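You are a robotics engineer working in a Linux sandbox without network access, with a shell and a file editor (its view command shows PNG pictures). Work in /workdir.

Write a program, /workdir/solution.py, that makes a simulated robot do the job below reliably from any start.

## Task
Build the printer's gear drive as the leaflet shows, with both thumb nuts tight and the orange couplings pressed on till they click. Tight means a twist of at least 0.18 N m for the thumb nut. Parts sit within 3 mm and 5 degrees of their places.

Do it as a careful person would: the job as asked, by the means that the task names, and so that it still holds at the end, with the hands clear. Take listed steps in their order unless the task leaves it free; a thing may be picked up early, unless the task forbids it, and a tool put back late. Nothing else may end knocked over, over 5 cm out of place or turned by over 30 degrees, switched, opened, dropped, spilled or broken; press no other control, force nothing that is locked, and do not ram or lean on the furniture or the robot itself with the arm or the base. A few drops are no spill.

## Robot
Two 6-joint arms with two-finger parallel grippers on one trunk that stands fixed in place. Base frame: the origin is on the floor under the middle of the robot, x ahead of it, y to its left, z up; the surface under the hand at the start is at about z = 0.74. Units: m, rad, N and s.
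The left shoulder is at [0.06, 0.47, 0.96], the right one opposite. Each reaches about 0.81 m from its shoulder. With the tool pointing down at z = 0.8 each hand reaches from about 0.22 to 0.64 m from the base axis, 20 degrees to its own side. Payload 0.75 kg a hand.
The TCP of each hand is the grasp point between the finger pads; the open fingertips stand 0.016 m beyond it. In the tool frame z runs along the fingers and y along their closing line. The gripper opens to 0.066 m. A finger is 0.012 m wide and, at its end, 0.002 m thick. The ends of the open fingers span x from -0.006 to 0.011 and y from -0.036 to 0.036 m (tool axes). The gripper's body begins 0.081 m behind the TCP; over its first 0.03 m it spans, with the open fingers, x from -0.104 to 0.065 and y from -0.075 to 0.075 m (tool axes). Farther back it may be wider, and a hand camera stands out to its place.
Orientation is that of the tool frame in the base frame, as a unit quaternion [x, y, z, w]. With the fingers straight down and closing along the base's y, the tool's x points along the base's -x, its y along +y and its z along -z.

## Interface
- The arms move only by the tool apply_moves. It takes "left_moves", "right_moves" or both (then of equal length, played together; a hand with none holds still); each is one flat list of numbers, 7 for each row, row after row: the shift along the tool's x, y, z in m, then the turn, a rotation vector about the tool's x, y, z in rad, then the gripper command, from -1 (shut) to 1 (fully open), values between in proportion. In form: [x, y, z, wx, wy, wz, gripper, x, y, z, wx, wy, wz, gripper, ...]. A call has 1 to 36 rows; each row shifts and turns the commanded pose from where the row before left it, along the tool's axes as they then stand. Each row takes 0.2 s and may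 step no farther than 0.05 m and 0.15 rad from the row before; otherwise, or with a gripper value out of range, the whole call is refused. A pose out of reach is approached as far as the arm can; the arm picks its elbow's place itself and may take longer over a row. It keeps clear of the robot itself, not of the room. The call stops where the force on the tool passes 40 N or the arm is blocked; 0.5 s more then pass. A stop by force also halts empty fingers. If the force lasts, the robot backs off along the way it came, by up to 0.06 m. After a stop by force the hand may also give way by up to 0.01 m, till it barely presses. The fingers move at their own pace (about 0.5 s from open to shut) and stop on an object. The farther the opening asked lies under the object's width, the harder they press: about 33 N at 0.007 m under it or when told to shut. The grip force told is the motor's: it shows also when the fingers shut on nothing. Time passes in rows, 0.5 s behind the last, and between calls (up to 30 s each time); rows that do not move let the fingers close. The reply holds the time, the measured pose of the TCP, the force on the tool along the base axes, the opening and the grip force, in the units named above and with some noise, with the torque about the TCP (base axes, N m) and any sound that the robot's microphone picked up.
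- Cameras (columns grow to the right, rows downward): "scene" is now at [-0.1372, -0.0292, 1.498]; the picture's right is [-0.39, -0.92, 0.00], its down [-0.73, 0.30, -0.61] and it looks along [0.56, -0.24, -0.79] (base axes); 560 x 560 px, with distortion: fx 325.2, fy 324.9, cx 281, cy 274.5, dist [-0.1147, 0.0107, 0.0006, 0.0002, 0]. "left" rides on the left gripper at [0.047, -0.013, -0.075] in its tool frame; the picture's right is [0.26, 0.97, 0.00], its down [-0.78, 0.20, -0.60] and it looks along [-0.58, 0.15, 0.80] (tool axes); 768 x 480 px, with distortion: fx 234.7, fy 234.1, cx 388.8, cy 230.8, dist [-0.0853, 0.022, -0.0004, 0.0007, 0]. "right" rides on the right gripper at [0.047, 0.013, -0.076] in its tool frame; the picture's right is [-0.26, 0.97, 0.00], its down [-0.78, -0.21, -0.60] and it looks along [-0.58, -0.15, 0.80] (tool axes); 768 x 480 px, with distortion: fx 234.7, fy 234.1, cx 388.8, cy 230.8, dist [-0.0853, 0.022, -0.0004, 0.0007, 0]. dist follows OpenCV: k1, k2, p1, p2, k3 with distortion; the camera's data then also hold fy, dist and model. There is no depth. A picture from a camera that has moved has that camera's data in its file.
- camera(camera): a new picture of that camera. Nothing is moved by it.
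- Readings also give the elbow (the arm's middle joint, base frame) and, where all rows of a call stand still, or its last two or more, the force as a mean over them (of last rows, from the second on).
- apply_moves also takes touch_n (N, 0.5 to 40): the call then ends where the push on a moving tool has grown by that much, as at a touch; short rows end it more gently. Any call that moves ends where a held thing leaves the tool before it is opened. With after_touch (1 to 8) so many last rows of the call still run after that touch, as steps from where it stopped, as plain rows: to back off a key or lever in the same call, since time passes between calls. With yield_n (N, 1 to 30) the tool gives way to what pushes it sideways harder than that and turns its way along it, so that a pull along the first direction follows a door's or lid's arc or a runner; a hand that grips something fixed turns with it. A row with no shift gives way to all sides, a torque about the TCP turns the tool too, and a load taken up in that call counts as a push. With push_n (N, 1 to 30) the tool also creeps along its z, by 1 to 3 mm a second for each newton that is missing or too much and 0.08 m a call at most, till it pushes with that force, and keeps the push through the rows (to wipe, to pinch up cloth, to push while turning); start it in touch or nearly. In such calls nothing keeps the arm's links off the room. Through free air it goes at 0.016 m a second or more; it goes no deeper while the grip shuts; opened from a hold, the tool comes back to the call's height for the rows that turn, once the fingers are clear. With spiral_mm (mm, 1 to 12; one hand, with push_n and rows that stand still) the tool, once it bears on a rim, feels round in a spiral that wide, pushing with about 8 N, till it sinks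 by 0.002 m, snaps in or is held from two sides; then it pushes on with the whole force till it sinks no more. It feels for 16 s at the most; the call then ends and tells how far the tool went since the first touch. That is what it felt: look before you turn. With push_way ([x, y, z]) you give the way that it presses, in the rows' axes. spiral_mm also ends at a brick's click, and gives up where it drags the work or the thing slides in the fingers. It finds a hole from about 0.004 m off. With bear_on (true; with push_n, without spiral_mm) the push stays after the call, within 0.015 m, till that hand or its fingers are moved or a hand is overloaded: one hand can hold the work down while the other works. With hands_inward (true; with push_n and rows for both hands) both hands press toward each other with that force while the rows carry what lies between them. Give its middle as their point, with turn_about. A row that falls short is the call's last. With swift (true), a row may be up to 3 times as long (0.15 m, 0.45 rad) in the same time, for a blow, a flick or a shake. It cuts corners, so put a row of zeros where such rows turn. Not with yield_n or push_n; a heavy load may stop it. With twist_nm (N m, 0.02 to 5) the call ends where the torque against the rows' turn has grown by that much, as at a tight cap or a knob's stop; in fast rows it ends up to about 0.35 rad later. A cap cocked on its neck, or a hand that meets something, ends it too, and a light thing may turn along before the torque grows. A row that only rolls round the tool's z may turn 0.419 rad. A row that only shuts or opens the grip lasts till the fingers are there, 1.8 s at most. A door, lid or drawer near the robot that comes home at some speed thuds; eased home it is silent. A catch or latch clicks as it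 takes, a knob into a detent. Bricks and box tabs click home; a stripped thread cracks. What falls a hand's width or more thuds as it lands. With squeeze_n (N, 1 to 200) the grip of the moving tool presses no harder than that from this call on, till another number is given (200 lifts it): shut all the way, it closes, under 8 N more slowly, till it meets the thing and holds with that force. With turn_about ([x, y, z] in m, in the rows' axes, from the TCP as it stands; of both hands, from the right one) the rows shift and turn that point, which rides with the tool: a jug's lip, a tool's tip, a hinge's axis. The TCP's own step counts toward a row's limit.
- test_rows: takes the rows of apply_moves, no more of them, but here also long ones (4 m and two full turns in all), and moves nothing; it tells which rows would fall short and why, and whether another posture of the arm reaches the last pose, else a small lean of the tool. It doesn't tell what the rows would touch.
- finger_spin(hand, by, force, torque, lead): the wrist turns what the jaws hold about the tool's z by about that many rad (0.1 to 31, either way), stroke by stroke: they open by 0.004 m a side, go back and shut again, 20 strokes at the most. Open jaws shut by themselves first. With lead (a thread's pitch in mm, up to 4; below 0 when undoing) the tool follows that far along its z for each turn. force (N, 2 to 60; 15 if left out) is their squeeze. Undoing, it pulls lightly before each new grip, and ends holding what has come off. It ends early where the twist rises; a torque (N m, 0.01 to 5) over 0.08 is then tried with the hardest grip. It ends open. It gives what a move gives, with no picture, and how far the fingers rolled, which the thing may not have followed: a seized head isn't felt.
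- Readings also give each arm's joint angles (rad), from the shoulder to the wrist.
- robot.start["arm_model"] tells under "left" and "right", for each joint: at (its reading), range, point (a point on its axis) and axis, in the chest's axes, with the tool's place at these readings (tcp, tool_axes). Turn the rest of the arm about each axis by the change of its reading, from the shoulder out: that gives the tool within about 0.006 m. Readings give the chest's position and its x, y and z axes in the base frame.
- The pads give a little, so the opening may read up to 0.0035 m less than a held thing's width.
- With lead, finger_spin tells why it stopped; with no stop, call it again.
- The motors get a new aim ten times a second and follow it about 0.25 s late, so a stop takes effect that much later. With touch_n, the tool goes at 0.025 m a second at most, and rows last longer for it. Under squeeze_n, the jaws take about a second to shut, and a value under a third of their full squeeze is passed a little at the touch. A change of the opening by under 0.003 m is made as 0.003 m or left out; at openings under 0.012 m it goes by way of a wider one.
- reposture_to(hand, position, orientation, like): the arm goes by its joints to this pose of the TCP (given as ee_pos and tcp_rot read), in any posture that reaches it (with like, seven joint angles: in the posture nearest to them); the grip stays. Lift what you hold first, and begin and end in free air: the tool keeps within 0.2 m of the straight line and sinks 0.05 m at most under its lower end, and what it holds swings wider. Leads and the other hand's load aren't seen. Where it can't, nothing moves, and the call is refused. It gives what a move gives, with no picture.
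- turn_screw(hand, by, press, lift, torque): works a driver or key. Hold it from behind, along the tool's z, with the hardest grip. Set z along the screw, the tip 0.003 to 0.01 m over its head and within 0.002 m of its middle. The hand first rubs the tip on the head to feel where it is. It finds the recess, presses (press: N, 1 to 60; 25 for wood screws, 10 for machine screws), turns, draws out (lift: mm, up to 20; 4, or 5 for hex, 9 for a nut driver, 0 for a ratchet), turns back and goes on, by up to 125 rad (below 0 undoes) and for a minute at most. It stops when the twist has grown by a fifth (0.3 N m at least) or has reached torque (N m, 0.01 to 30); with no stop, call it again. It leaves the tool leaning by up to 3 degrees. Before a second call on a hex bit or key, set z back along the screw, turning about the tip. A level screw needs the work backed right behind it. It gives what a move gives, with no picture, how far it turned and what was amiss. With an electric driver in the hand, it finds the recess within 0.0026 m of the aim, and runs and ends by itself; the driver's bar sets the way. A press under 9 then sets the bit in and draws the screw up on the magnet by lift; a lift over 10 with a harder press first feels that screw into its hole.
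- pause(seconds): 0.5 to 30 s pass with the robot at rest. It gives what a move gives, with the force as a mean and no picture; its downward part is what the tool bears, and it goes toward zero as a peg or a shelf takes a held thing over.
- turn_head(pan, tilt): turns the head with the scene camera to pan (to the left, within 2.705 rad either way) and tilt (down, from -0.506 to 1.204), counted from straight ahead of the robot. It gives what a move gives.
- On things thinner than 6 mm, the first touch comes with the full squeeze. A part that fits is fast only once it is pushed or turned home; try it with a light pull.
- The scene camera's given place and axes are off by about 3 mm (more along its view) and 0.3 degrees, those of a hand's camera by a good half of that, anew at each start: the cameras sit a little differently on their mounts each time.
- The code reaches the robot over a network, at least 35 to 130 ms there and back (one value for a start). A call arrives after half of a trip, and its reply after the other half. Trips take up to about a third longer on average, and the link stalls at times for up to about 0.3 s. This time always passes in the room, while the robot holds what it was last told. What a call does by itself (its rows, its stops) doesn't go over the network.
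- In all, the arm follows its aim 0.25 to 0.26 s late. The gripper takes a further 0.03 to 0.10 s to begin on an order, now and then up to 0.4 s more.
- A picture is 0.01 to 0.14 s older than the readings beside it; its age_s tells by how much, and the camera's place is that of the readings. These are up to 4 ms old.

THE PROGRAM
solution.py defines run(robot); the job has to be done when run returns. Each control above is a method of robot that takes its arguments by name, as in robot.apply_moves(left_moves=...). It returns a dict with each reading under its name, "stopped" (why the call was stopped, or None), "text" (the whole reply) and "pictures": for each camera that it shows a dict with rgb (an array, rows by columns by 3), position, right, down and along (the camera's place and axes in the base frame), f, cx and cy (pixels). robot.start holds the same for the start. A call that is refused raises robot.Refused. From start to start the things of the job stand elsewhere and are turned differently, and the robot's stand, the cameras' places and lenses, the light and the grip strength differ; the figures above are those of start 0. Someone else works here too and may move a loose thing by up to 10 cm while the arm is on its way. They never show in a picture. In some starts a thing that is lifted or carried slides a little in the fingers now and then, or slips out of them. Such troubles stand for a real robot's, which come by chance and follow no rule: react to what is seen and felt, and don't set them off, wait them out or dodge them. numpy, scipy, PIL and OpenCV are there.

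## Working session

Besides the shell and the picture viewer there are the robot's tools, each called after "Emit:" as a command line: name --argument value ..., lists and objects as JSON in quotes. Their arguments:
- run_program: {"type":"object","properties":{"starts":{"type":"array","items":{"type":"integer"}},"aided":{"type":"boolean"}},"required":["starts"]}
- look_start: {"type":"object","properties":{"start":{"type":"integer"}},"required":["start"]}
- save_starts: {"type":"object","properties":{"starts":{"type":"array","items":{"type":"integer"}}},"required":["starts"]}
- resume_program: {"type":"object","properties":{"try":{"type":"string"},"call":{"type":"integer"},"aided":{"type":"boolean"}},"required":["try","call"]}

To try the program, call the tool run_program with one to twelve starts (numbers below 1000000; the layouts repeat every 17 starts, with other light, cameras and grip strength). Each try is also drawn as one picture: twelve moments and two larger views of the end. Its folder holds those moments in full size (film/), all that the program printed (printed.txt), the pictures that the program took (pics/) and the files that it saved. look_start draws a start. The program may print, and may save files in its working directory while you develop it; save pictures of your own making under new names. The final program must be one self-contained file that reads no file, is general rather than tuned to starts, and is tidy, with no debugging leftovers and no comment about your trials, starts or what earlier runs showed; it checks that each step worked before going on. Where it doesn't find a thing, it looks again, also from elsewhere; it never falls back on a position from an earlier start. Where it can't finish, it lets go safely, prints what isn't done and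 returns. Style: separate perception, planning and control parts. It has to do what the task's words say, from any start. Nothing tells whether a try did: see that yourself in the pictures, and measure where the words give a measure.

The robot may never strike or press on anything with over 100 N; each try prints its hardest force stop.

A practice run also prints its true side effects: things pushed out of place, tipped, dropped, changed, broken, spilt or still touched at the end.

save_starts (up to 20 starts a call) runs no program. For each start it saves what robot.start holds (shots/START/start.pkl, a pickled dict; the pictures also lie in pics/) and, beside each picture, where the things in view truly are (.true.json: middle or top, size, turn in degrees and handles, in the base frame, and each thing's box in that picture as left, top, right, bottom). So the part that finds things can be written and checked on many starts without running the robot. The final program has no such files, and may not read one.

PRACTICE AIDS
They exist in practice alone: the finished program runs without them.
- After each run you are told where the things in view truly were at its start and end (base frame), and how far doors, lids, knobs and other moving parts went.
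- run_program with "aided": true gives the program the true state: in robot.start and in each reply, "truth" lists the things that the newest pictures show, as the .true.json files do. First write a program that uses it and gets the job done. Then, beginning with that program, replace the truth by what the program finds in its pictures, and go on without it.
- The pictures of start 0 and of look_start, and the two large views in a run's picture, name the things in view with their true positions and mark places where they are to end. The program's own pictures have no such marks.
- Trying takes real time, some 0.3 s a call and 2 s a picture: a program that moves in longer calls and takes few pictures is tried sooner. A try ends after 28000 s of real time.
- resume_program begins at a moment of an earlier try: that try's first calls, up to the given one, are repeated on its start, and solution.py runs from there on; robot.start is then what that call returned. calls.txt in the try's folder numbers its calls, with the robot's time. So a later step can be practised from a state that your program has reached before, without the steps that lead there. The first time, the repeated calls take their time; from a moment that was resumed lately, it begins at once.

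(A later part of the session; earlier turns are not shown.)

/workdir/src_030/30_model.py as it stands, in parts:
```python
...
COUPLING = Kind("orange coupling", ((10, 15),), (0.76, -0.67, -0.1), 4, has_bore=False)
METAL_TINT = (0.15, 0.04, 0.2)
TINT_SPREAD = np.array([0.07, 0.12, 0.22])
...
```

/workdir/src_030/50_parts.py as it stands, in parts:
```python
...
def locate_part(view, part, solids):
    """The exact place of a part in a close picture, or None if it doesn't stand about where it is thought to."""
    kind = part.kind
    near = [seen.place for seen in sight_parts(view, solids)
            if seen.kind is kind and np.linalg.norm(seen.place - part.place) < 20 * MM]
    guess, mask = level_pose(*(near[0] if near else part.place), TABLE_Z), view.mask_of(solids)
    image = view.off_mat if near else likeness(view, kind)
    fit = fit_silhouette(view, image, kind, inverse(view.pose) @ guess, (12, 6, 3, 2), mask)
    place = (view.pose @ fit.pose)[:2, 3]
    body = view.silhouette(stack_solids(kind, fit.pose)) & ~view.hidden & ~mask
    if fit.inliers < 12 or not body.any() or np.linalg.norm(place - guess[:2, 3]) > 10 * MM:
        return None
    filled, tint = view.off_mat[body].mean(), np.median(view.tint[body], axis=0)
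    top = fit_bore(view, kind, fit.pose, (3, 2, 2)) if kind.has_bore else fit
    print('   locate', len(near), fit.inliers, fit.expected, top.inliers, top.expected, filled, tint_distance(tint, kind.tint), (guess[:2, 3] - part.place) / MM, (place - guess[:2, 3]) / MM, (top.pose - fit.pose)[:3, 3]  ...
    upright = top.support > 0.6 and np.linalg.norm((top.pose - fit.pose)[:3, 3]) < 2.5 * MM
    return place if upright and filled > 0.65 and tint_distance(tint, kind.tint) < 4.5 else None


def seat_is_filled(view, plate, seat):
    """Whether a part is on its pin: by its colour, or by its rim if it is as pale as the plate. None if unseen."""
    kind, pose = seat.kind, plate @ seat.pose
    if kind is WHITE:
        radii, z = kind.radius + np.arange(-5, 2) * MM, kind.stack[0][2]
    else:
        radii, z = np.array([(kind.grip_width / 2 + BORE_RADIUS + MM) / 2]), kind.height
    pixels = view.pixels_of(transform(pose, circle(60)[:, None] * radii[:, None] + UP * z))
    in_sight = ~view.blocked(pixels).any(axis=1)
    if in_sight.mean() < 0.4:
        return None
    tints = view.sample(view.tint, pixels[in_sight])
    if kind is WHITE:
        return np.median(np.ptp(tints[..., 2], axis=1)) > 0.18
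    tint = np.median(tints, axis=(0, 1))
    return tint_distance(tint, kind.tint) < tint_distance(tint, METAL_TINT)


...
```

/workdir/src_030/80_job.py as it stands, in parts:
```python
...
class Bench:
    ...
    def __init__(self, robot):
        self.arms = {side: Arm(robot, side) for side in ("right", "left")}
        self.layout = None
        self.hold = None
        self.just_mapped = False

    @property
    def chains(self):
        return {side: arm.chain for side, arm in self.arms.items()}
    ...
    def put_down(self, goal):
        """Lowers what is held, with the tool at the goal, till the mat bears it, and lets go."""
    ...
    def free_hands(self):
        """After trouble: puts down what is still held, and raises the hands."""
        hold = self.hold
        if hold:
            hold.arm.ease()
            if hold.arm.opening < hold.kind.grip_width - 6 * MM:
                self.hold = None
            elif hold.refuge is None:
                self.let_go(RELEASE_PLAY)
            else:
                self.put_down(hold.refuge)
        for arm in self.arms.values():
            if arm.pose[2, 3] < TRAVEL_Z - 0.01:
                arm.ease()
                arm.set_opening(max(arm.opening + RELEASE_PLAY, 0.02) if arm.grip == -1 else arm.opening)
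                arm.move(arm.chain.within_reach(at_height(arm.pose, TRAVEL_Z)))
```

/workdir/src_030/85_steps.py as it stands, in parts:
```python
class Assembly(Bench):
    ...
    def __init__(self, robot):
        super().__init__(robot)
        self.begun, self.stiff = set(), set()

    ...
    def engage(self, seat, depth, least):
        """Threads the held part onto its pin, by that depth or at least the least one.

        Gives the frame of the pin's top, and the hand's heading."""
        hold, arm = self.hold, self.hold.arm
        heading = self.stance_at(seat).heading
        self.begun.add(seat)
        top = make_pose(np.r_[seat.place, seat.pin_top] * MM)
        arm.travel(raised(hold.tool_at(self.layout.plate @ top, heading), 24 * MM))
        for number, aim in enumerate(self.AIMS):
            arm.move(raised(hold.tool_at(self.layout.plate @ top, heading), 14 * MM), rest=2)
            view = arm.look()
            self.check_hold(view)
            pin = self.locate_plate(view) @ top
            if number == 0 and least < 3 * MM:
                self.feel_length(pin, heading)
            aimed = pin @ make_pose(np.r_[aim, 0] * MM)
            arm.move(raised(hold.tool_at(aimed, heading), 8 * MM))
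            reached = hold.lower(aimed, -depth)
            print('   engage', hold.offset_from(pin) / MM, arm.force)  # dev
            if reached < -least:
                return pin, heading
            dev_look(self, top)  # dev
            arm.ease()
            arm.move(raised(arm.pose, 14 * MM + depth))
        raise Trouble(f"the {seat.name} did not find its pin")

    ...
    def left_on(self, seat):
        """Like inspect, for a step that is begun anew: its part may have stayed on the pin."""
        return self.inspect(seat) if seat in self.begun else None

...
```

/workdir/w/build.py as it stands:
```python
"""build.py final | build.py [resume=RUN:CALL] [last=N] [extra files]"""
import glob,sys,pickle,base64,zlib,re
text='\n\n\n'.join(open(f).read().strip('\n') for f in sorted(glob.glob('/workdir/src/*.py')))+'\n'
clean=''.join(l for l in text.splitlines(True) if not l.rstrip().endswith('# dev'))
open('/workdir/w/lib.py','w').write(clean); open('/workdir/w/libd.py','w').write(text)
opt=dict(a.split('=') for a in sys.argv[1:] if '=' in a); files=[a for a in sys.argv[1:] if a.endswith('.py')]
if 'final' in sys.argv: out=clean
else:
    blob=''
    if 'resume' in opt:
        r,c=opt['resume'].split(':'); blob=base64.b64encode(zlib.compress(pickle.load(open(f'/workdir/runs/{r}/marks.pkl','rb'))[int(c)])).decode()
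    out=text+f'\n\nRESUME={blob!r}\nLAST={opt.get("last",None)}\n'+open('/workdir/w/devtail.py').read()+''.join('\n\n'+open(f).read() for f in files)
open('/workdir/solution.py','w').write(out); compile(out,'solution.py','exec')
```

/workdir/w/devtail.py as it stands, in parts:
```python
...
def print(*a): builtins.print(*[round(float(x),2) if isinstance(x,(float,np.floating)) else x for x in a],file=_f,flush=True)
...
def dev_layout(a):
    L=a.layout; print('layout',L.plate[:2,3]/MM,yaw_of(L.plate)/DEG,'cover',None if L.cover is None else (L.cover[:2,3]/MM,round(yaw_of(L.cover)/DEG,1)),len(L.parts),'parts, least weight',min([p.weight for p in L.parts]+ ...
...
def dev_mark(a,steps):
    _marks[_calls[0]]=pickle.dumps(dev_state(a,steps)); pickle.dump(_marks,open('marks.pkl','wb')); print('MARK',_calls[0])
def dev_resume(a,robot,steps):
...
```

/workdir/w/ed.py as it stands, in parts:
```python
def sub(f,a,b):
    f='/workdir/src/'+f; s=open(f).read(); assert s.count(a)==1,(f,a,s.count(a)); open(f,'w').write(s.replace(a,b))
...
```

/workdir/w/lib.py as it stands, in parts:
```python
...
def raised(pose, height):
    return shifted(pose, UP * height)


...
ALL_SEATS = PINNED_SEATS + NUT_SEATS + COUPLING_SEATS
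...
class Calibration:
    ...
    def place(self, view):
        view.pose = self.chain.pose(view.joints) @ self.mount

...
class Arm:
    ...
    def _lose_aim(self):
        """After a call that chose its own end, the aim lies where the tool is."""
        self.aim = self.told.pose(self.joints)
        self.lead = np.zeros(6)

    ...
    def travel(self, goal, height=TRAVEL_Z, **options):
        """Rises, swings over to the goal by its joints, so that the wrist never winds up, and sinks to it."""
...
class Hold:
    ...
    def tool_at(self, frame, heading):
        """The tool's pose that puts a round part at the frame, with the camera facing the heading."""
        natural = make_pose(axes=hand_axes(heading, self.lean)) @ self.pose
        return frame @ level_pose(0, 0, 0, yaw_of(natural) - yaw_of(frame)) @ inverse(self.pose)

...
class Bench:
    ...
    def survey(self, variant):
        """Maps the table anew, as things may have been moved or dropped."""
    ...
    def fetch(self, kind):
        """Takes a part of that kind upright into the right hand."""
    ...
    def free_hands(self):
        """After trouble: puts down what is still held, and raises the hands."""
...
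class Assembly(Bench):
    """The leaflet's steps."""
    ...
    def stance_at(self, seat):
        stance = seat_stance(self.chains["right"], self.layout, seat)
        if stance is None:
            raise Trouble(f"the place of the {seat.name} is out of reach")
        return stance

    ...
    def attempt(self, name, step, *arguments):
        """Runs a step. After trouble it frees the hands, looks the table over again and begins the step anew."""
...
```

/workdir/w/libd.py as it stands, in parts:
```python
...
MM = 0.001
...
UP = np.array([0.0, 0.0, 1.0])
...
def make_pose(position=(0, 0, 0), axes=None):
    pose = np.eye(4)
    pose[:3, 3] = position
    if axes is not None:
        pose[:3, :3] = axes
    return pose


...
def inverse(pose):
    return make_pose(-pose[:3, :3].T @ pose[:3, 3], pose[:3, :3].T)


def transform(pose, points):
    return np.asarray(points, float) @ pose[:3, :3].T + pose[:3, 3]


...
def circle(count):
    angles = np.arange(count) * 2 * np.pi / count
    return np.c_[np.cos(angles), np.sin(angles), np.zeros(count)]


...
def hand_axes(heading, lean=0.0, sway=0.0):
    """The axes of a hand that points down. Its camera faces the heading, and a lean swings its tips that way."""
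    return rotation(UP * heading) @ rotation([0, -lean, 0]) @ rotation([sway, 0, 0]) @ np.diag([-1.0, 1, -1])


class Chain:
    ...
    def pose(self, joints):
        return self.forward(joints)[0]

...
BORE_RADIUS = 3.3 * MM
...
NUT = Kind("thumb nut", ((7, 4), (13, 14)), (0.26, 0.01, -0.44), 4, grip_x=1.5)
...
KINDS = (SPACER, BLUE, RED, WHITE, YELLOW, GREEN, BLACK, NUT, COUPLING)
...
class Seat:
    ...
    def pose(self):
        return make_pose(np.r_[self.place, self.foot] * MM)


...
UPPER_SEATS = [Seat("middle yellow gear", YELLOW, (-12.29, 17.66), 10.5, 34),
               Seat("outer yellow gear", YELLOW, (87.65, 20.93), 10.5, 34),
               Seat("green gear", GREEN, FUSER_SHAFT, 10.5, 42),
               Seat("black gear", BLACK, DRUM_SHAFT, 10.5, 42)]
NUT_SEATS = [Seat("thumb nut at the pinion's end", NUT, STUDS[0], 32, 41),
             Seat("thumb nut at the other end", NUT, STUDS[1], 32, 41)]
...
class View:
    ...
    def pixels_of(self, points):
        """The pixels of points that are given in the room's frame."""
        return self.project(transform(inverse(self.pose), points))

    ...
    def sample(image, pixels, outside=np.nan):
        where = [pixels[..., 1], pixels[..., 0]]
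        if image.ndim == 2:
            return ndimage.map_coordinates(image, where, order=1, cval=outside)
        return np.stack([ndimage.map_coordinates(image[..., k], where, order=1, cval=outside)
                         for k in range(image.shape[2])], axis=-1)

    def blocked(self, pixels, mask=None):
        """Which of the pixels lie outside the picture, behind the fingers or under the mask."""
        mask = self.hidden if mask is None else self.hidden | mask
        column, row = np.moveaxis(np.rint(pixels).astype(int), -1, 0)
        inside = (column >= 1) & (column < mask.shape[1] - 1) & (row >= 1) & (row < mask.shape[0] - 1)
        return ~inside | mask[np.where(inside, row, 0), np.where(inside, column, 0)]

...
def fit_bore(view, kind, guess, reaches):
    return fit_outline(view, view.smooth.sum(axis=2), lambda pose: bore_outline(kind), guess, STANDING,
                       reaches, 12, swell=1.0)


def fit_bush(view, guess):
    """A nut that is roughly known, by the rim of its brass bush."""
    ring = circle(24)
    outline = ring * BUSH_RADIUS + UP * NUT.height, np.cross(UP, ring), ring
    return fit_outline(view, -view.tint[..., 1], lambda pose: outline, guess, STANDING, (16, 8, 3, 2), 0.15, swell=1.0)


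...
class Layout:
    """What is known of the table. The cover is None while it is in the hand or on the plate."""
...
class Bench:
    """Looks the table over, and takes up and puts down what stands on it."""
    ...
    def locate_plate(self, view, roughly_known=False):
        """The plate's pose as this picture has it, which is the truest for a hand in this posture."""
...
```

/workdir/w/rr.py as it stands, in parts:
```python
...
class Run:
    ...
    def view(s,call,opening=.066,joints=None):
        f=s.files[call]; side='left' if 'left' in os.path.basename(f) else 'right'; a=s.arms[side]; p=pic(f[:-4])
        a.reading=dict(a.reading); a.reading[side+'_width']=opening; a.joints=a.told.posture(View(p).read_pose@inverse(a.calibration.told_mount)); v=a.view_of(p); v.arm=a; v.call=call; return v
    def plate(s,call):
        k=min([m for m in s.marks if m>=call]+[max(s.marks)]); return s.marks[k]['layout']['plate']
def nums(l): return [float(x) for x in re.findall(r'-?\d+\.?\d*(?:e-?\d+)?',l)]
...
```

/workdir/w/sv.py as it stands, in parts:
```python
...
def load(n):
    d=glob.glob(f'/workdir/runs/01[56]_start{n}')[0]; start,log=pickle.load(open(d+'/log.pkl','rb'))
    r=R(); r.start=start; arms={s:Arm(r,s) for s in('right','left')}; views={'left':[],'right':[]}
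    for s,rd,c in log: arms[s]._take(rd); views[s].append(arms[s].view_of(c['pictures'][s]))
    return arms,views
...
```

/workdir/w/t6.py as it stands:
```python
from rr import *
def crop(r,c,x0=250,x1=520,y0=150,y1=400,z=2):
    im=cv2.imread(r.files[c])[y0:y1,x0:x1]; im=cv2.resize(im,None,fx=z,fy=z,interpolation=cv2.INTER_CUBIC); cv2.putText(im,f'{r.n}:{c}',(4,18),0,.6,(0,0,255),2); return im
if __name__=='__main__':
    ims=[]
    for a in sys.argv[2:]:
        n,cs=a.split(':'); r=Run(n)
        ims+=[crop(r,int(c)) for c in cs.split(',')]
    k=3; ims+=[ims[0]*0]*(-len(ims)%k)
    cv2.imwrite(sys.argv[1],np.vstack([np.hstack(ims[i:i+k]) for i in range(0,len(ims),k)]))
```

```bash
cd /workdir/w; python3 t6.py a.png 030_start508:609,655,559; cat rr.py; cat ../src/40_view.py | sed -n 1,120p
```

```text
import sys,re; sys.path.insert(0,'/workdir/w')
from off import *
KN={k.name:k for k in KINDS}; SN={s.name:s for s in ALL_SEATS}
class Run:
    def __init__(s,name):
        s.d=f'/workdir/runs/{name}'; s.marks={k:pickle.loads(v) for k,v in pickle.load(open(s.d+'/marks.pkl','rb')).items()}; s.n=int(name.split('start')[1])
        s.lines=open(s.d+'/out.txt').read().split('\n'); st=s.marks[max(s.marks)]; s.arms={}
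        fs=sorted([f for f in glob.glob(s.d+'/pics/*.png') if not os.path.basename(f).startswith('000')],key=lambda f:int(os.path.basename(f).split('_')[0])); cs=[int(l.split()[1]) for l in s.lines if l.startswith('   #')]; s.files=dict(zip(cs[::-1],fs[::-1]))
        for side in('left','right'):
            a=arm_for(s.n,side)
            for k,v in st['arms'][side]['cal'].items(): setattr(a.calibration,k,v)
            a.calibration.adopt(a.calibration.values); s.arms[side]=a
    def view(s,call,opening=.066,joints=None):
        f=s.files[call]; side='left' if 'left' in os.path.basename(f) else 'right'; a=s.arms[side]; p=pic(f[:-4])
        a.reading=dict(a.reading); a.reading[side+'_width']=opening; a.joints=a.told.posture(View(p).read_pose@inverse(a.calibration.told_mount)); v=a.view_of(p); v.arm=a; v.call=call; return v
    def plate(s,call):
        k=min([m for m in s.marks if m>=call]+[max(s.marks)]); return s.marks[k]['layout']['plate']
def nums(l): return [float(x) for x in re.findall(r'-?\d+\.?\d*(?:e-?\d+)?',l)]
def picks(r):
    out=[]
    for i,l in enumerate(r.lines):
        if l.startswith(' pick'):
            blk=[]
            for m in r.lines[i+1:]:
                if not m.startswith('  '): break
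                blk.append(m)
            kind=[k for k in KINDS if k.name in l][0]; out.append((l.split()[1],kind,np.array(nums(l)[:2])*MM,[int(m.split()[1]) for m in blk if m.startswith('   #')],blk))
    return out
# =============================================================================
# Perception: pictures, edges and the fitting of models to them
# =============================================================================

EDGE_NOISE = 0.7


class View:
    """A picture of a hand's camera. Its pose is that of the camera in the room."""

    def __init__(self, picture):
        self.rgb = np.ascontiguousarray(picture["rgb"])
        self.focal = np.array([picture["f"], picture.get("fy", picture["f"])])
        self.centre = np.array([picture["cx"], picture["cy"]])
        self.distortion = np.array(picture.get("dist", np.zeros(5)), float)
        axes = nearest_rotation(np.transpose([picture["right"], picture["down"], picture["along"]]))
        self.read_pose = make_pose(picture["position"], axes)
        self.pose = self.read_pose
        self.joints = None
        self.smooth = cv2.GaussianBlur(self.rgb.astype(np.float32), (0, 0), 0.7)
        self.hidden = np.zeros(self.rgb.shape[:2], bool)

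    @cached_property
    def tint(self):
        """For each pixel: red and blue against green, and brightness, as logarithms relative to the mat."""
        pixels = self.smooth[::4, ::4][~self.hidden[::4, ::4]]
        red, green, blue = pixels.T
        teal = (red < 0.92 * green) & (red > 0.55 * green) & (blue > 0.75 * green) & (blue < 1.2 * green) & (green > 45)
        mat = np.median(pixels[teal], axis=0) if teal.sum() > 200 else np.array([100.0, 130.0, 120.0])
        usual = np.array([75.0, 112.0, 105.0], np.float32)
        change = np.log(self.smooth * (usual / mat).astype(np.float32) + 10) - np.log(usual + 10)
        return np.dstack([change[..., 0] - change[..., 1], change[..., 2] - change[..., 1], change[..., 1]])

    @cached_property
    def off_mat(self):
        """From 0 for a pixel of the mat, in light or shade, to 1 for one that surely is something else."""
        return np.clip(np.hypot(self.tint[..., 0], self.tint[..., 1]) / 0.2 - 0.15, 0, 1)

    def project(self, points):
        """The pixels of points that are given in the camera's frame."""
        depth = np.maximum(points[..., 2:], np.linalg.norm(points[..., :2], axis=-1, keepdims=True) / 2.4)
        x, y = np.moveaxis(points[..., :2] / np.maximum(depth, 1e-6), -1, 0)
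        k1, k2, p1, p2, k3 = self.distortion
        r2 = x * x + y * y
        radial = 1 + r2 * (k1 + r2 * (k2 + r2 * k3))
        bent = np.stack([x * radial + 2 * p1 * x * y + p2 * (r2 + 2 * x * x),
                         y * radial + p1 * (r2 + 2 * y * y) + 2 * p2 * x * y], axis=-1)
        return bent * self.focal + self.centre

    def pixels_of(self, points):
        """The pixels of points that are given in the room's frame."""
        return self.project(transform(inverse(self.pose), points))

    def rays(self, pixels):
        matrix = np.array([[self.focal[0], 0, self.centre[0]], [0, self.focal[1], self.centre[1]], [0, 0, 1]])
        flat = cv2.undistortPointsIter(np.asarray(pixels, float).reshape(-1, 1, 2), matrix, self.distortion,
                                       None, None, (cv2.TERM_CRITERIA_COUNT, 30, 0))[:, 0]
        return np.c_[flat, np.ones(len(flat))]

    def on_level(self, pixels, z):
        """Where the pixels' rays meet the level plane at that height."""
        rays = self.rays(pixels) @ self.pose[:3, :3].T
        reach = (z - self.pose[2, 3]) / np.minimum(rays[:, 2], -1e-3)
        return self.pose[:3, 3] + rays * reach[:, None]

    @staticmethod
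    def sample(image, pixels, outside=np.nan):
        where = [pixels[..., 1], pixels[..., 0]]
        if image.ndim == 2:
            return ndimage.map_coordinates(image, where, order=1, cval=outside)
        return np.stack([ndimage.map_coordinates(image[..., k], where, order=1, cval=outside)
                         for k in range(image.shape[2])], axis=-1)

    def blocked(self, pixels, mask=None):
        """Which of the pixels lie outside the picture, behind the fingers or under the mask."""
        mask = self.hidden if mask is None else self.hidden | mask
        column, row = np.moveaxis(np.rint(pixels).astype(int), -1, 0)
        inside = (column >= 1) & (column < mask.shape[1] - 1) & (row >= 1) & (row < mask.shape[0] - 1)
        return ~inside | mask[np.where(inside, row, 0), np.where(inside, column, 0)]

    def silhouette(self, solids, margin=0):
        """The mask of convex solids, each given by its corners in the camera's frame."""
        mask = np.zeros(self.hidden.shape, np.uint8)
        for corners in solids:
            if corners[:, 2].max() <= 0:
                continue
            if len(corners) <= 16:
                corners = ((corners[:, None] + corners[None]) / 2).reshape(-1, 3)
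            outline = cv2.convexHull(np.rint(self.project(corners) * 8).astype(np.int32))
            cv2.fillConvexPoly(mask, outline, 1, shift=3)
        if margin:
            mask = cv2.dilate(mask, cv2.getStructuringElement(cv2.MORPH_ELLIPSE, (2 * margin + 1,) * 2))
        return mask > 0

    def mask_of(self, solids, margin=2):
        """The mask of convex solids, each given by its corners in the room's frame."""
        return self.silhouette([transform(inverse(self.pose), solid) for solid in solids], margin)


def finger_points(points, side, opening):
    """Points of one finger in the tool's frame."""
    return np.c_[points[:, 0], side * (opening / 2 + points[:, 1]), points[:, 2]]


def finger_solids(opening):
    return [finger_points(piece, side, opening) for side in (-1, 1) for piece in FINGER_PIECES]


def image_normals(view, points, tangents, outward):
    """The pixels of outline points, and the outward normals of the outline there."""
    pixels = view.project(points)
    along = view.project(points + 1e-4 * tangents) - pixels
    normals = unit(np.c_[along[:, 1], -along[:, 0]] + 1e-12)
    sense = np.sign(((view.project(points + 1e-4 * outward) - pixels) * normals).sum(axis=1))
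    return pixels, normals * sense[:, None]


def find_steps(view, image, pixels, normals, reach, least, mask=None):
    """Finds along each normal where the image falls, or its colour changes, most steeply.
```

View /workdir/w/a.png

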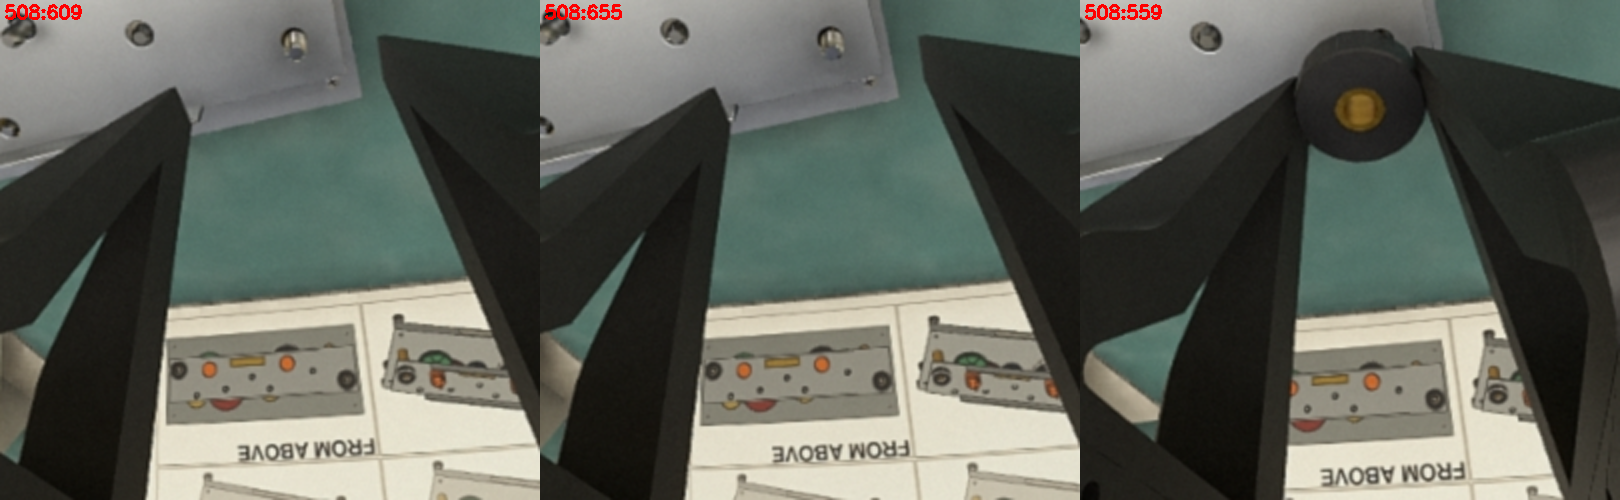

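```bash
cd /workdir/w; cat ../src/55_layout.py | sed -n 60,120p; sed -n 120,224p ../src/40_view.py; cat off.py; cat devtail.py
```

```text
        cells = np.moveaxis((points[..., :2] - GRID[0, 0]) / GRID_STEP, -1, 0)
        return ndimage.map_coordinates(self.foreign, cells, order=1, mode="nearest")

    def clearance(self, points, without=()):
        """How far each of the points lies beside or above all things but the given parts and seats' pins."""
        z = points[..., 2]
        gaps = np.minimum(self.foreign_distance(points) + CARD_SLOPE * (z - TABLE_Z),
                          np.maximum.reduce([points[..., 0] - STAND_FRONT, z - STAND_TOP, STAND_LOW - z]))
        for pose, half, top in self.sheets():
            gaps = np.minimum(gaps, np.maximum(sheet_distance(pose, half, points), z - top))
        for (x, y, top), radius in self.posts(without):
            gaps = np.minimum(gaps, np.maximum(np.hypot(points[..., 0] - x, points[..., 1] - y) - radius, z - top))
        return gaps


def find_plate(views, former):
    """The plate's pose, the same way round as its former one. None if it isn't seen."""
    plate = find_sheet(views, PLATE_HALF, PLATE_Z)
    if plate is not None and plate[:3, 0] @ former[:3, 0] < 0:
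        plate = plate @ level_pose(0, 0, 0, np.pi)
    return plate


def find_parts(layout, views):
    """The loose parts: those that stand free, then known ones that are hidden, then those found by their colour."""
    solids = layout.solids()
    seen = merge_sightings([part for view in views for part in sight_parts(view, solids)])
    seen = [part for part in seen if layout.on_mat(part.place) > -20 * MM]
    hidden = [part for part in layout.parts if part.weight > 0 and part not in layout.misses
              and not seen_bare(views, part)]
    loose = {kind: sum(seat.kind is kind and seat not in layout.filled for seat in ALL_SEATS) for kind in KINDS}
    parts = [part for kind in KINDS for part in [part for part in seen if part.kind is kind][:loose[kind]]]

    def vacant(kind, places):
        others = parts + [part for part in layout.misses if part.kind is kind and part.weight == 0]
        gaps = [np.linalg.norm(places - part.place, axis=-1) - part.kind.radius - kind.radius for part in others]
        return np.all(np.array(gaps) > -8 * MM, axis=0) & (layout.on_mat(places) > 0) & (places[..., 0] < FARTHEST_X)

    for kind in KINDS:
        for _ in range(loose[kind] - sum(part.kind is kind for part in parts)):
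            found = next((part for part in hidden if part.kind is kind and vacant(kind, part.place)), None)
            found = found or search_by_colour(views, kind, solids, vacant(kind, GRID))
            parts += [found] if found else []
    return parts


def map_mat(layout, views, with_cover):
    """Fills in the layout what the views show on the mat round its plate."""
    layout.cover = None
    if with_cover:
        beside = sheet_distance(layout.plate, PLATE_HALF, GRID) < 5 * MM
        cover = find_sheet(views, COVER_HALF, TABLE_Z + COVER_THICKNESS, beside)
        layout.cover = None if cover is None else turned_to_mark(views, cover, COVER_LABEL)
    layout.mat = mat_extent(views, layout.solids())
    layout.parts = find_parts(layout, views)
    foreign = foreign_cells(views, layout.solids() + layout.part_solids()) & (GRID[..., 0] > layout.mat[0, 0] + 12 * MM)
    layout.foreign = (ndimage.distance_transform_edt(~foreign) - ndimage.distance_transform_edt(foreign)) * GRID_STEP

    Gives the offsets and which of them are valid."""
    offsets = np.arange(-reach - 1.5, reach + 1.51, 0.5)
    probes = pixels[:, None] + offsets[None, :, None] * normals[:, None]
    profiles = view.sample(image, probes)
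    profiles[view.blocked(probes, mask)] = np.nan
    fall = profiles[:, :-4] - profiles[:, 4:]
    fall = np.nan_to_num(fall if image.ndim == 2 else np.linalg.norm(fall, axis=2), nan=-1.0)
    best = np.clip(fall.argmax(axis=1), 1, fall.shape[1] - 2)
    before, peak, after = (fall[np.arange(len(best)), best + k] for k in (-1, 0, 1))
    valid = (peak > least) & (peak >= before) & (peak >= after) & (before > 0) & (after > 0)
    fraction = 0.25 * (before - after) / np.minimum(before - 2 * peak + after, -1e-6)
    return offsets[best + 2] + np.where(valid, fraction, 0), valid


@dataclass
class Fit:
    """A model's pose in the camera's frame, and how well the picture bears it out."""
    pose: np.ndarray
    information: np.ndarray
    inliers: int
    expected: int

    @property
    def support(self):
        return self.inliers / max(self.expected, 1)


def solve_pose(view, pose, points, targets, normals, prior, prior_information, tolerance, swell):
    """Moves the pose till the model's points lie on the found edges. Twists count in the model's frame.

    All edges may lie outward or inward alike, by about the swell in pixels."""
    information, misses, common = np.zeros((6, 6)), np.zeros(len(points)), 0.0
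    for turn in range(6):
        seen = transform(pose, points)
        pixels = view.project(seen)
        misses = ((pixels - targets) * normals).sum(axis=1)
        slopes = np.stack([((view.project(seen + 1e-5 * axis) - pixels) * normals).sum(axis=1) / 1e-5
                           for axis in pose[:3, :3].T], axis=1)
        jacobian = np.hstack([slopes, np.cross(points, slopes)])
        scale = tolerance * (2 if turn < 2 and swell else 1)
        weights = 1 / (1 + ((misses - common) / scale) ** 2) ** 2 / EDGE_NOISE ** 2
        shares = weights * swell ** 2 / (weights.sum() * swell ** 2 + 1)
        common = shares @ misses
        misses = misses - common
        information = jacobian.T @ (weights[:, None] * (jacobian - shares @ jacobian))
        pull = jacobian.T @ (weights * misses) + prior_information @ to_twist(inverse(prior) @ pose)
        pose = pose @ from_twist(-np.linalg.solve(information + prior_information, pull))
    return pose, information, misses


def fit_outline(view, image, outline, guess, prior_information, reaches, least, mask=None, swell=0.0, prior=None):
    """Fits a model to the places where the image falls off outward, from coarse to fine.

    outline(pose) gives the model's edge points with their tangents and outward directions."""
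    prior = guess if prior is None else prior
    fit = Fit(guess, np.zeros((6, 6)), 0, 0)
    for reach in reaches:
        points, tangents, outward = outline(fit.pose)
        axes = fit.pose[:3, :3].T
        pixels, normals = image_normals(view, transform(fit.pose, points), tangents @ axes, outward @ axes)
        in_sight = ~view.blocked(pixels, mask)
        if in_sight.sum() < 6:
            return Fit(fit.pose, np.zeros((6, 6)), 0, int(in_sight.sum()))
        points, pixels, normals = points[in_sight], pixels[in_sight], normals[in_sight]
        offsets, valid = find_steps(view, image, pixels, normals, reach, least, mask)
        targets = pixels + offsets[:, None] * normals
        pose, information, misses = solve_pose(view, fit.pose, points[valid], targets[valid], normals[valid],
                                               prior, prior_information, max(0.8, reach / 2), swell)
        fit = Fit(pose, information, int((np.abs(misses) < 0.9).sum()), len(points))
    return fit


def spread_information(shift, turn):
    """The information matrix of independent errors of these sizes, each a number or one for each axis."""
    return np.diag(1 / np.r_[np.broadcast_to(shift, 3), np.broadcast_to(turn, 3)] ** 2)


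def locate_fingers(views, mount, opening):
    """The camera's true pose in the tool's frame, from the fingers' edges in pictures of the open hand."""
    view = copy(views[0])
    view.hidden = np.zeros_like(view.hidden)
    grey = np.median([np.log(v.smooth.mean(axis=2) + 8) for v in views], axis=0)
    shares = np.linspace(0.1, 0.85, 12)[:, None]
    points, tangents, outward = [], [], []
    for side in (-1, 1):
        corners = finger_points(FINGER_EDGE, side, opening)
        for start, end in zip(corners, corners[1:]):
            points.append(start + shares * (end - start))
            tangents.append(np.tile(unit(end - start), (len(shares), 1)))
            outward.append(unit(points[-1] - corners.mean(axis=0)))
    edge = [np.vstack(rows) for rows in (points, tangents, outward)]
    tool = inverse(mount)
    pixels, normals = image_normals(view, transform(tool, edge[0]), *(rows @ tool[:3, :3].T for rows in edge[1:]))

    def contrast(shift):
        moved = view.project(transform(tool, edge[0] + shift))
        step = view.sample(grey, moved + 2 * normals) - view.sample(grey, moved - 2 * normals)
        return np.clip(step, -0.5, 0.5).sum()

    steps = np.arange(-6, 6.1, 1.0) * MM
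    guess = tool @ make_pose(max(box_corners(steps, steps, steps[::3]), key=contrast))
    fit = fit_outline(view, -grey, lambda pose: edge, guess, spread_information(3 * MM, 1e-5), (3, 2, 2), 0.08,
                      prior=tool)
    return inverse(fit.pose), fit.support
import sys,pickle,glob,json,os; sys.path.insert(0,'/workdir/w')
from libd import *
from mont import mont
np.set_printoptions(precision=2,suppress=True,linewidth=200)
class R: pass
def arm_for(start,side='right'):
    r=R(); r.start=pickle.load(open(f'/workdir/shots/{start%17}/start.pkl','rb')); return Arm(r,side)
def pic(path):
    j=json.load(open(path+'.json')); j['rgb']=cv2.imread(path+'.png')[...,::-1]; return j
def rectify(v,pose,x0,x1,y0,y1,z=0,res=0.0002):
    "pose: object in camera frame"
    X,Y=np.meshgrid(np.arange(x0,x1,res),np.arange(y1,y0,-res))
    uv=v.project(transform(pose,np.stack([X,Y,X*0+z],-1))).astype(np.float32)
    return cv2.remap(v.rgb[...,::-1].copy(),uv[...,0],uv[...,1],cv2.INTER_CUBIC)
def calib(run,start,skip=(),n=6,xy=None):
    a=arm_for(start); files=sorted(glob.glob(f'/workdir/runs/{run}/pics/*_right.png'))[1:]
    views=[]
    for f in files:
        v=a.view_of(pic(f[:-4])); v.name=os.path.basename(f)[:3]; a.joints=v.joints; views.append(v)
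    m,sup=locate_fingers(views[:12],a.calibration.told_mount,0.0659); a.calibration.mount=a.calibration.finger_mount=m
    print('mount',(m[:3,3]-a.calibration.told_mount[:3,3])*1e3,sup)
    plate=level_pose(*xy[:2],PLATE_Z,xy[2]*DEG)
    for i,v in enumerate(views[:n]):
        if i in skip: continue
        a.calibration.place(v)
        f=fit_plate(v,inverse(v.pose)@plate,spread_information(.05,.3),(30,15,8,4,2,2) if i==0 else (12,6,3,2,2)); v.fit=f
        plate=a.calibration.learn(v,f,plate,[.02,.02,.1]); a.calibration.place(v)
        print('cal',v.name,f.inliers,f.expected,a.calibration.offsets/DEG,plate[:2,3]*1e3,round(yaw_of(plate)/DEG,2),to_twist(inverse(v.pose@f.pose)@plate)*1e3)
    for v in views: a.calibration.place(v)
    print(a.calibration.spread/DEG, to_twist(inverse(m)@a.calibration.mount)*1e3)
    return a,views,plate
def side_view(v,pose,xy,half,z0,z1,res=.0001,grid=.005):
    "pose: frame in camera; vertical plane through xy facing the camera"
    c=inverse(pose)[:3,3]; d=np.r_[c[:2]-xy,0]; el=np.degrees(np.arctan2(c[2]-(z0+z1)/2,np.linalg.norm(d))); dist=np.linalg.norm(c-np.r_[xy,(z0+z1)/2]); s=np.cross(UP,unit(d))
    U,Z=np.meshgrid(np.arange(-half,half,res),np.arange(z1,z0,-res))
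    uv=v.project(transform(pose,np.r_[xy,0]+U[...,None]*s+Z[...,None]*UP))
    im=cv2.remap(v.rgb[...,::-1].copy(),uv[...,0].astype(np.float32),uv[...,1].astype(np.float32),cv2.INTER_CUBIC)
    bad=v.blocked(uv).mean()
    for z in np.arange(np.ceil(z0/grid)*grid,z1,grid):
        r=int(round((z1-z)/res)); cv2.line(im,(0,r),(12 if round(z/grid)%2 else 24,r),(0,0,255),1); cv2.line(im,(im.shape[1]-12,r),(im.shape[1],r),(0,0,255),1)
    for u in np.arange(-np.floor(half/grid)*grid,half,grid):
        k=int(round((u+half)/res)); cv2.line(im,(k,0),(k,14 if abs(u)<1e-6 else 7),(0,0,255),1); cv2.line(im,(k,im.shape[0]-(14 if abs(u)<1e-6 else 7)),(k,im.shape[0]),(0,0,255),1)
    cv2.putText(im,'%.0f'%el,(2,30),0,.5,(255,0,0),1)
    return im,el,dist,bad
NAME={'black drum gear':BLACK,'tall blue gear':BLUE,'red double gear':RED,'yellow idler gear':YELLOW,'brass spacer':SPACER,'drive coupling':COUPLING,'thumb nut':NUT,'white double gear':WHITE,'green fuser gear':GREEN}
def overlay(v,pose,pts,half=70,z=3,centre=None):
    c=v.project(transform(pose,pts)); m=np.rint(c.mean(0) if centre is None else centre).astype(int)
    M=np.array([[z,0,-(m[0]-half)*z],[0,z,-(m[1]-half)*z]],float)
    im=cv2.warpAffine(v.rgb[...,::-1].copy(),M,(2*half*z,2*half*z),flags=cv2.INTER_CUBIC)
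    for p in (c-m+half)*z: cv2.circle(im,tuple(np.rint(p*8).astype(int)),8,(255,0,255),-1,cv2.LINE_AA,3)
    return im
import pickle, builtins, time, traceback, base64, zlib
np.set_printoptions(precision=2,suppress=True,linewidth=200)
_f=open('out.txt','w'); _calls=[0]; _marks={}
def print(*a): builtins.print(*[round(float(x),2) if isinstance(x,(float,np.floating)) else x for x in a],file=_f,flush=True)
class _Counted:
    def __init__(self,robot): self._r=robot; self.start=robot.start; self.Refused=robot.Refused
    def __getattr__(self,name):
        f=getattr(self._r,name)
        def call(**k):
            _calls[0]+=1; r=f(**k)
            if name=='camera': print('   #',_calls[0])
            if r.get('heard'): print('   HEARD',_calls[0],r.get('heard'))
            return r
        return call
def dev_layout(a):
    L=a.layout; print('layout',L.plate[:2,3]/MM,yaw_of(L.plate)/DEG,'cover',None if L.cover is None else (L.cover[:2,3]/MM,round(yaw_of(L.cover)/DEG,1)),len(L.parts),'parts, least weight',min([p.weight for p in L.parts]+[9]),'mat',L.mat.ravel())
def dev_state(a,steps):
    L=a.layout
    arms={s:dict(aim=m.aim,lead=m.lead,sag=m.sag,grip=m.grip,cal={k:getattr(m.calibration,k) for k in('told_mount','finger_mount','values','prior','posterior')}) for s,m in a.arms.items()}
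    return dict(call=_calls[0],done=len(a.steps())-len(steps),arms=arms,layout=L and dict(plate=L.plate,cover=L.cover,parts=[(p.kind.name,p.place) for p in L.parts],filled=[s.name for s in L.filled],covered=L.covered,mat=L.mat,foreign=L.foreign.astype(np.float16)))
def dev_mark(a,steps):
    _marks[_calls[0]]=pickle.dumps(dev_state(a,steps)); pickle.dump(_marks,open('marks.pkl','wb')); print('MARK',_calls[0])
def dev_resume(a,robot,steps):
    for m in a.arms.values(): m.robot=_Counted(robot)
    pass
    if not RESUME: return steps[:LAST]
    st=pickle.loads(zlib.decompress(base64.b64decode(RESUME))); _calls[0]=st['call']
    for s,m in a.arms.items():
        d=st['arms'][s]; m.aim,m.lead,m.sag,m.grip=d['aim'],d['lead'],d['sag'],d['grip']
        for k,v in d['cal'].items(): setattr(m.calibration,k,v)
        m.calibration.adopt(m.calibration.values)
    d=st['layout']; KN={k.name:k for k in KINDS}; SN={s.name:s for s in ALL_SEATS}
    a.layout=Layout(d['plate'],d['cover'],[Part(KN[n],p) for n,p in d['parts']],[SN[n] for n in d['filled']],d['covered'],d.get('mat',np.array([[.245,-.82],[.85,.38]])),d['foreign'].astype(float))
    return steps[st['done']:LAST]
_run=run
def run(robot):
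    if RESUME:
        p=robot.start['pictures']; q=p.get('right') or p.get('left'); p.setdefault('left',q); p.setdefault('right',q)
    try: _run(robot)
    except Exception: print(traceback.format_exc())

def dev_look(a,top):
    h=a.hold; v=h.arm.look(); keep=a.layout.plate
    try:
        if h.kind is COVER:
            p=h.pose; a.check_cover_hold(v); h.pose=p; return
        pl=a.locate_plate(v); f=fit_held(v,h.kind,inverse(h.arm.calibration.mount)@h.pose)
        print('   devlook',f.inliers,f.expected,(inverse(pl@top)@v.pose@f.pose)[:3,3]/MM,h.offset_from(pl@top)/MM)
    except Trouble as t: print('   devlook',t)
    a.layout.plate=keep
def dev_plate(a,v,plate):
    f=fit_plate(v,inverse(v.pose)@plate,spread_information([.001,.001,.0005],[.003,.003,.005]),(4,3,2,2),a.clutter(v))
    print('   devplate',f.inliers,f.expected,to_twist(inverse(plate)@v.pose@f.pose)/MM)

DEV_FORCE=0
def dev_nut(a,nut):
    arm=a.hold.arm; v=arm.look(); f=fit_bush(v,inverse(v.pose)@nut)
    print('   devnut',f.inliers,f.expected,(v.pose@f.pose-nut)[:3,3]/MM,(arm.calibration.mount@f.pose)[:3,3]/MM)
```

```bash
cd /workdir/w; cat > ft.py <<'E'
from rr import *
import libd, io, contextlib
from multiprocessing import Pool
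def one(name):
    out=[]
    with contextlib.redirect_stdout(io.StringIO()):
        r=Run(name); ms=sorted(r.marks)
        # held nuts
        last=None; held=None
        for l in r.lines:
            if l.startswith('   #'): last=int(l.split()[1])
            if l.startswith(' pick'): kind=[k for k in KINDS if k.name in l][0]
            if l.startswith('   held'): held=np.array(nums(l)[-3:])*MM
            if (l.startswith('   hold') or l.startswith('   held')) and kind is NUT and last in r.files:
                v=r.view(last,.0246); g=inverse(v.arm.calibration.mount)@make_pose(held,hand_axes(0).T)
                a=fit_bore(v,NUT,g,(3,2,2)); b=fit_bush(v,g)
                out.append(('held',name,last,a.support,b.support,*((v.arm.calibration.mount@b.pose-v.arm.calibration.mount@a.pose)[:2,3]/MM)))
        for m in ms:
            L=r.marks[m]['layout']
            if not L or len(L['filled'])<7: continue
            c=max(k for k in r.files if k<=m); v=r.view(c,.035)
            lay=Layout(L['plate'],None,[],[SN[n] for n in L['filled']],L['covered'])
            b=Bench.__new__(Bench); b.layout=lay; b.hold=None
            try: plate=b.locate_plate(v)
            except Trouble: continue
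            for seat in (NUT_SEATS if L['covered'] else [UPPER_SEATS[3]]):
                kind=seat.kind; pose=plate@seat.pose
                if np.linalg.norm((pose-v.pose)[:3,3])>.23: continue
                px=v.pixels_of(transform(pose,circle(60)*(kind.grip_width/2+BORE_RADIUS+MM)/2+UP*kind.height)); ok=~v.blocked(px)
                if ok.mean()<.4: continue
                t=np.median(v.sample(v.tint,px[ok]),axis=0)
                f=fit_bush(v,inverse(v.pose)@pose)
                px=v.pixels_of(transform(v.pose@f.pose,circle(24)*4.1*MM+UP*NUT.height)); tb=np.median(v.sample(v.tint,px),axis=0)
                out.append((kind.name,name,c,seat.name in L['filled'],*t,f.support,*tb,np.linalg.norm((pose-v.pose)[:3,3])))
    return out
if __name__=='__main__':
    names=[os.path.basename(d) for p in('026','027','030') for d in glob.glob(f'/workdir/runs/{p}_*')]
    res=sum(Pool(8).map(one,names),[]); pickle.dump(res,open('ft.pkl','wb'))
    h=np.array([r[3:] for r in res if r[0]=='held']); print('held',len(h)); print(np.percentile(h,[0,5,50,95,100],axis=0))
    for k in('thumb nut','black gear'):
        for f in(True,False):
            h=np.array([r[4:] for r in res if r[0]==k and r[3]==f]); print(k,f,len(h)); print(np.nanpercentile(h,[0,5,50,95,100],axis=0))
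E
time python3 ft.py; nproc
```

```text
held 148
[[ 0.25  0.46 -0.53 -1.37]
 [ 0.76  0.6  -0.2  -0.14]
 [ 1.    1.   -0.09 -0.03]
 [ 1.    1.    0.99  0.17]
 [ 1.    1.    1.27  1.04]]
thumb nut True 194
[[ 0.23  0.01 -0.73  0.    0.32 -0.63 -0.94  0.14]
 [ 0.24  0.02 -0.68  0.37  0.39 -0.61 -0.47  0.14]
 [ 0.26  0.04 -0.52  0.75  0.43 -0.55 -0.14  0.16]
 [ 0.29  0.07 -0.34  1.    0.46 -0.4   0.32  0.23]
 [ 0.33  0.09 -0.07  1.    0.48 -0.17  0.49  0.23]]
thumb nut False 10
[[ 0.03  0.01 -0.15  0.    0.03  0.01 -0.21  0.14]
 [ 0.04  0.01 -0.13  0.    0.03  0.01 -0.17  0.18]
 [ 0.11  0.01  0.09  0.    0.1   0.01  0.08  0.23]
 [ 0.19  0.07  0.2   0.    0.19  0.07  0.25  0.23]
 [ 0.22  0.08  0.23  0.    0.22  0.08  0.29  0.23]]
black gear True 36
[[ 0.24  0.02 -0.81  0.    0.24  0.02 -0.81  0.15]
 [ 0.25  0.02 -0.81  0.    0.24  0.02 -0.8   0.15]
 [ 0.27  0.04 -0.76  0.    0.26  0.04 -0.74  0.15]
 [ 0.29  0.05 -0.67  0.14  0.29  0.05 -0.68  0.15]
 [ 0.31  0.05 -0.65  0.17  0.3   0.06 -0.44  0.15]]
black gear False 60
[[ 0.19 -0.06 -0.01  0.    0.22 -0.09 -0.07  0.17]
 [ 0.24 -0.05  0.06  0.    0.25 -0.08 -0.03  0.18]
 [ 0.27 -0.03  0.29  0.14  0.28 -0.04  0.19  0.19]
 [ 0.3  -0.    0.44  0.21  0.31  0.02  0.47  0.21]
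 [ 0.32  0.01  0.56  0.31  0.33  0.04  0.55  0.21]]
2
real	0m11.236s
user	0m20.830s
sys	0m0.851s
```

```bash
cd /workdir/w; python3 - <<'E'
import pickle,numpy as np
res=pickle.load(open('ft.pkl','rb'))
h=np.array([r[4:] for r in res if r[0]=='thumb nut' and r[3] and r[-1]<.15]); print(len(h)); print(np.round(np.percentile(h,[0,5,50,95,100],axis=0),2))
h=np.array([r[4:] for r in res if r[0]=='thumb nut' and r[3] and .15<r[-1]<.19]); print(len(h)); print(np.round(np.percentile(h,[0,5,50,95,100],axis=0),2))
E
grep -h "   bush" ../runs/030_*/out.txt ../runs/027_*/out.txt | awk '{print $2}' | sort -n | uniq -c
```

```text
71
[[ 0.23  0.03 -0.7   0.62  0.38 -0.63 -0.39  0.14]
 [ 0.24  0.04 -0.68  0.62  0.41 -0.61 -0.28  0.14]
 [ 0.26  0.05 -0.54  0.96  0.43 -0.56 -0.04  0.15]
 [ 0.29  0.08 -0.37  1.    0.46 -0.52  0.33  0.15]
 [ 0.33  0.08 -0.29  1.    0.48 -0.5   0.48  0.15]]
69
[[ 0.24  0.02 -0.73  0.25  0.32 -0.63 -0.94  0.15]
 [ 0.24  0.03 -0.69  0.58  0.39 -0.6  -0.46  0.15]
 [ 0.26  0.04 -0.53  0.71  0.43 -0.55 -0.16  0.16]
 [ 0.29  0.06 -0.36  0.98  0.46 -0.46  0.32  0.17]
 [ 0.32  0.07 -0.28  1.    0.48 -0.17  0.46  0.17]]
     50 24
```

```bash
cd /workdir/w; cat > e1.py <<'E'
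from ed import *
sub('30_model.py','METAL_TINT = (0.15, 0.04, 0.2)','METAL_TINT = (0.15, 0.04, -0.1)  # in the shade of the hand')
sub('50_parts.py','''    """Whether a part is on its pin: by its colour, or by its rim if it is as pale as the plate. None if unseen."""
''','''    """Whether a part is on its pin, or None if the picture doesn't show the place.

    Most parts are told by their colour, the white gear by its rim and the grey nut by its brass bush."""
''')
sub('50_parts.py','''        return None
    tints = view.sample(view.tint, pixels[in_sight])
''','''        return None
    if kind is NUT:
        return fit_bush(view, inverse(view.pose) @ pose).support > 0.25
    tints = view.sample(view.tint, pixels[in_sight])
''')
sub('80_job.py','''        self.hold = None
        self.just_mapped = False

    @property''','''        self.hold = None
        self.just_mapped = False
        self.offered = None  # the seat at which a part may have left the hand

    @property''')
sub('80_job.py','''            else:
                self.put_down(hold.refuge)
''','''            else:
                self.put_down(hold.refuge)
                self.offered = None
''')
sub('85_steps.py','self.begun, self.stiff = set(), set()','self.stiff = set()')
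sub('85_steps.py','self.begun.add(seat)','self.offered = seat')
sub('85_steps.py','if seat in self.begun else None','if seat is self.offered else None')
E
python3 e1.py; cd ..; python3 w/build.py; grep -n "offered" src/*
```

```text
src/80_job.py:39:        self.offered = None  # the seat at which a part may have left the hand
src/80_job.py:301:                self.offered = None
src/85_steps.py:81:        self.offered = seat
src/85_steps.py:143:        return self.inspect(seat) if seat is self.offered else None
```

```bash
cd /workdir; cat > w/x_drop.py <<'E'
def run(robot):
    import random
    a=Assembly(robot); dev_resume(a,robot,[])
    rnd=random.Random(int(abs(robot.start['right_ee_pos'][0])*1e5))
    a.attempt("plate",a.place_plate)
    arm=a.arms['right']; real=arm.robot
    class Dropper:
        start=robot.start; Refused=robot.Refused; armed=False
        def __getattr__(s,n):
            f=getattr(real,n)
            def call(**k):
                if s.armed and n=='apply_moves':
                    rows=np.array(k['right_moves']).reshape(-1,7); i=rnd.randrange(max(len(rows)-2,1)); rows[i:,6]=0.3
                    k['right_moves']=[float(x) for x in rows[:i+3].ravel()]; s.armed=False; print('DROP at',i,'of',len(rows))
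                    r=f(**k); print('  ',r['stopped'],r['right_ee_pos']); return r
                return f(**k)
            return call
    d=arm.robot=Dropper()
    for seat in ALL_SEATS:
        try:
            a.just_mapped=True; a.fetch(seat.kind); d.armed=True; print('KIND',seat.name)
            a.hold.arm.travel(raised(a.hold.tool_at(a.layout.plate@make_pose(np.r_[seat.place,seat.pin_top]*MM),a.stance_at(seat).heading),24*MM))
        except Trouble as t: print(t)
        d.armed=False; a.hold=None
        for m in a.arms.values(): m._lose_aim()
        a.free_hands()
    print('SURVEY')
    try: a.survey(0); dev_layout(a)
    except Trouble as t: print(t)
    dev_mark(a,[])
E
python3 w/build.py w/x_drop.py
```

```text
(no output)
```

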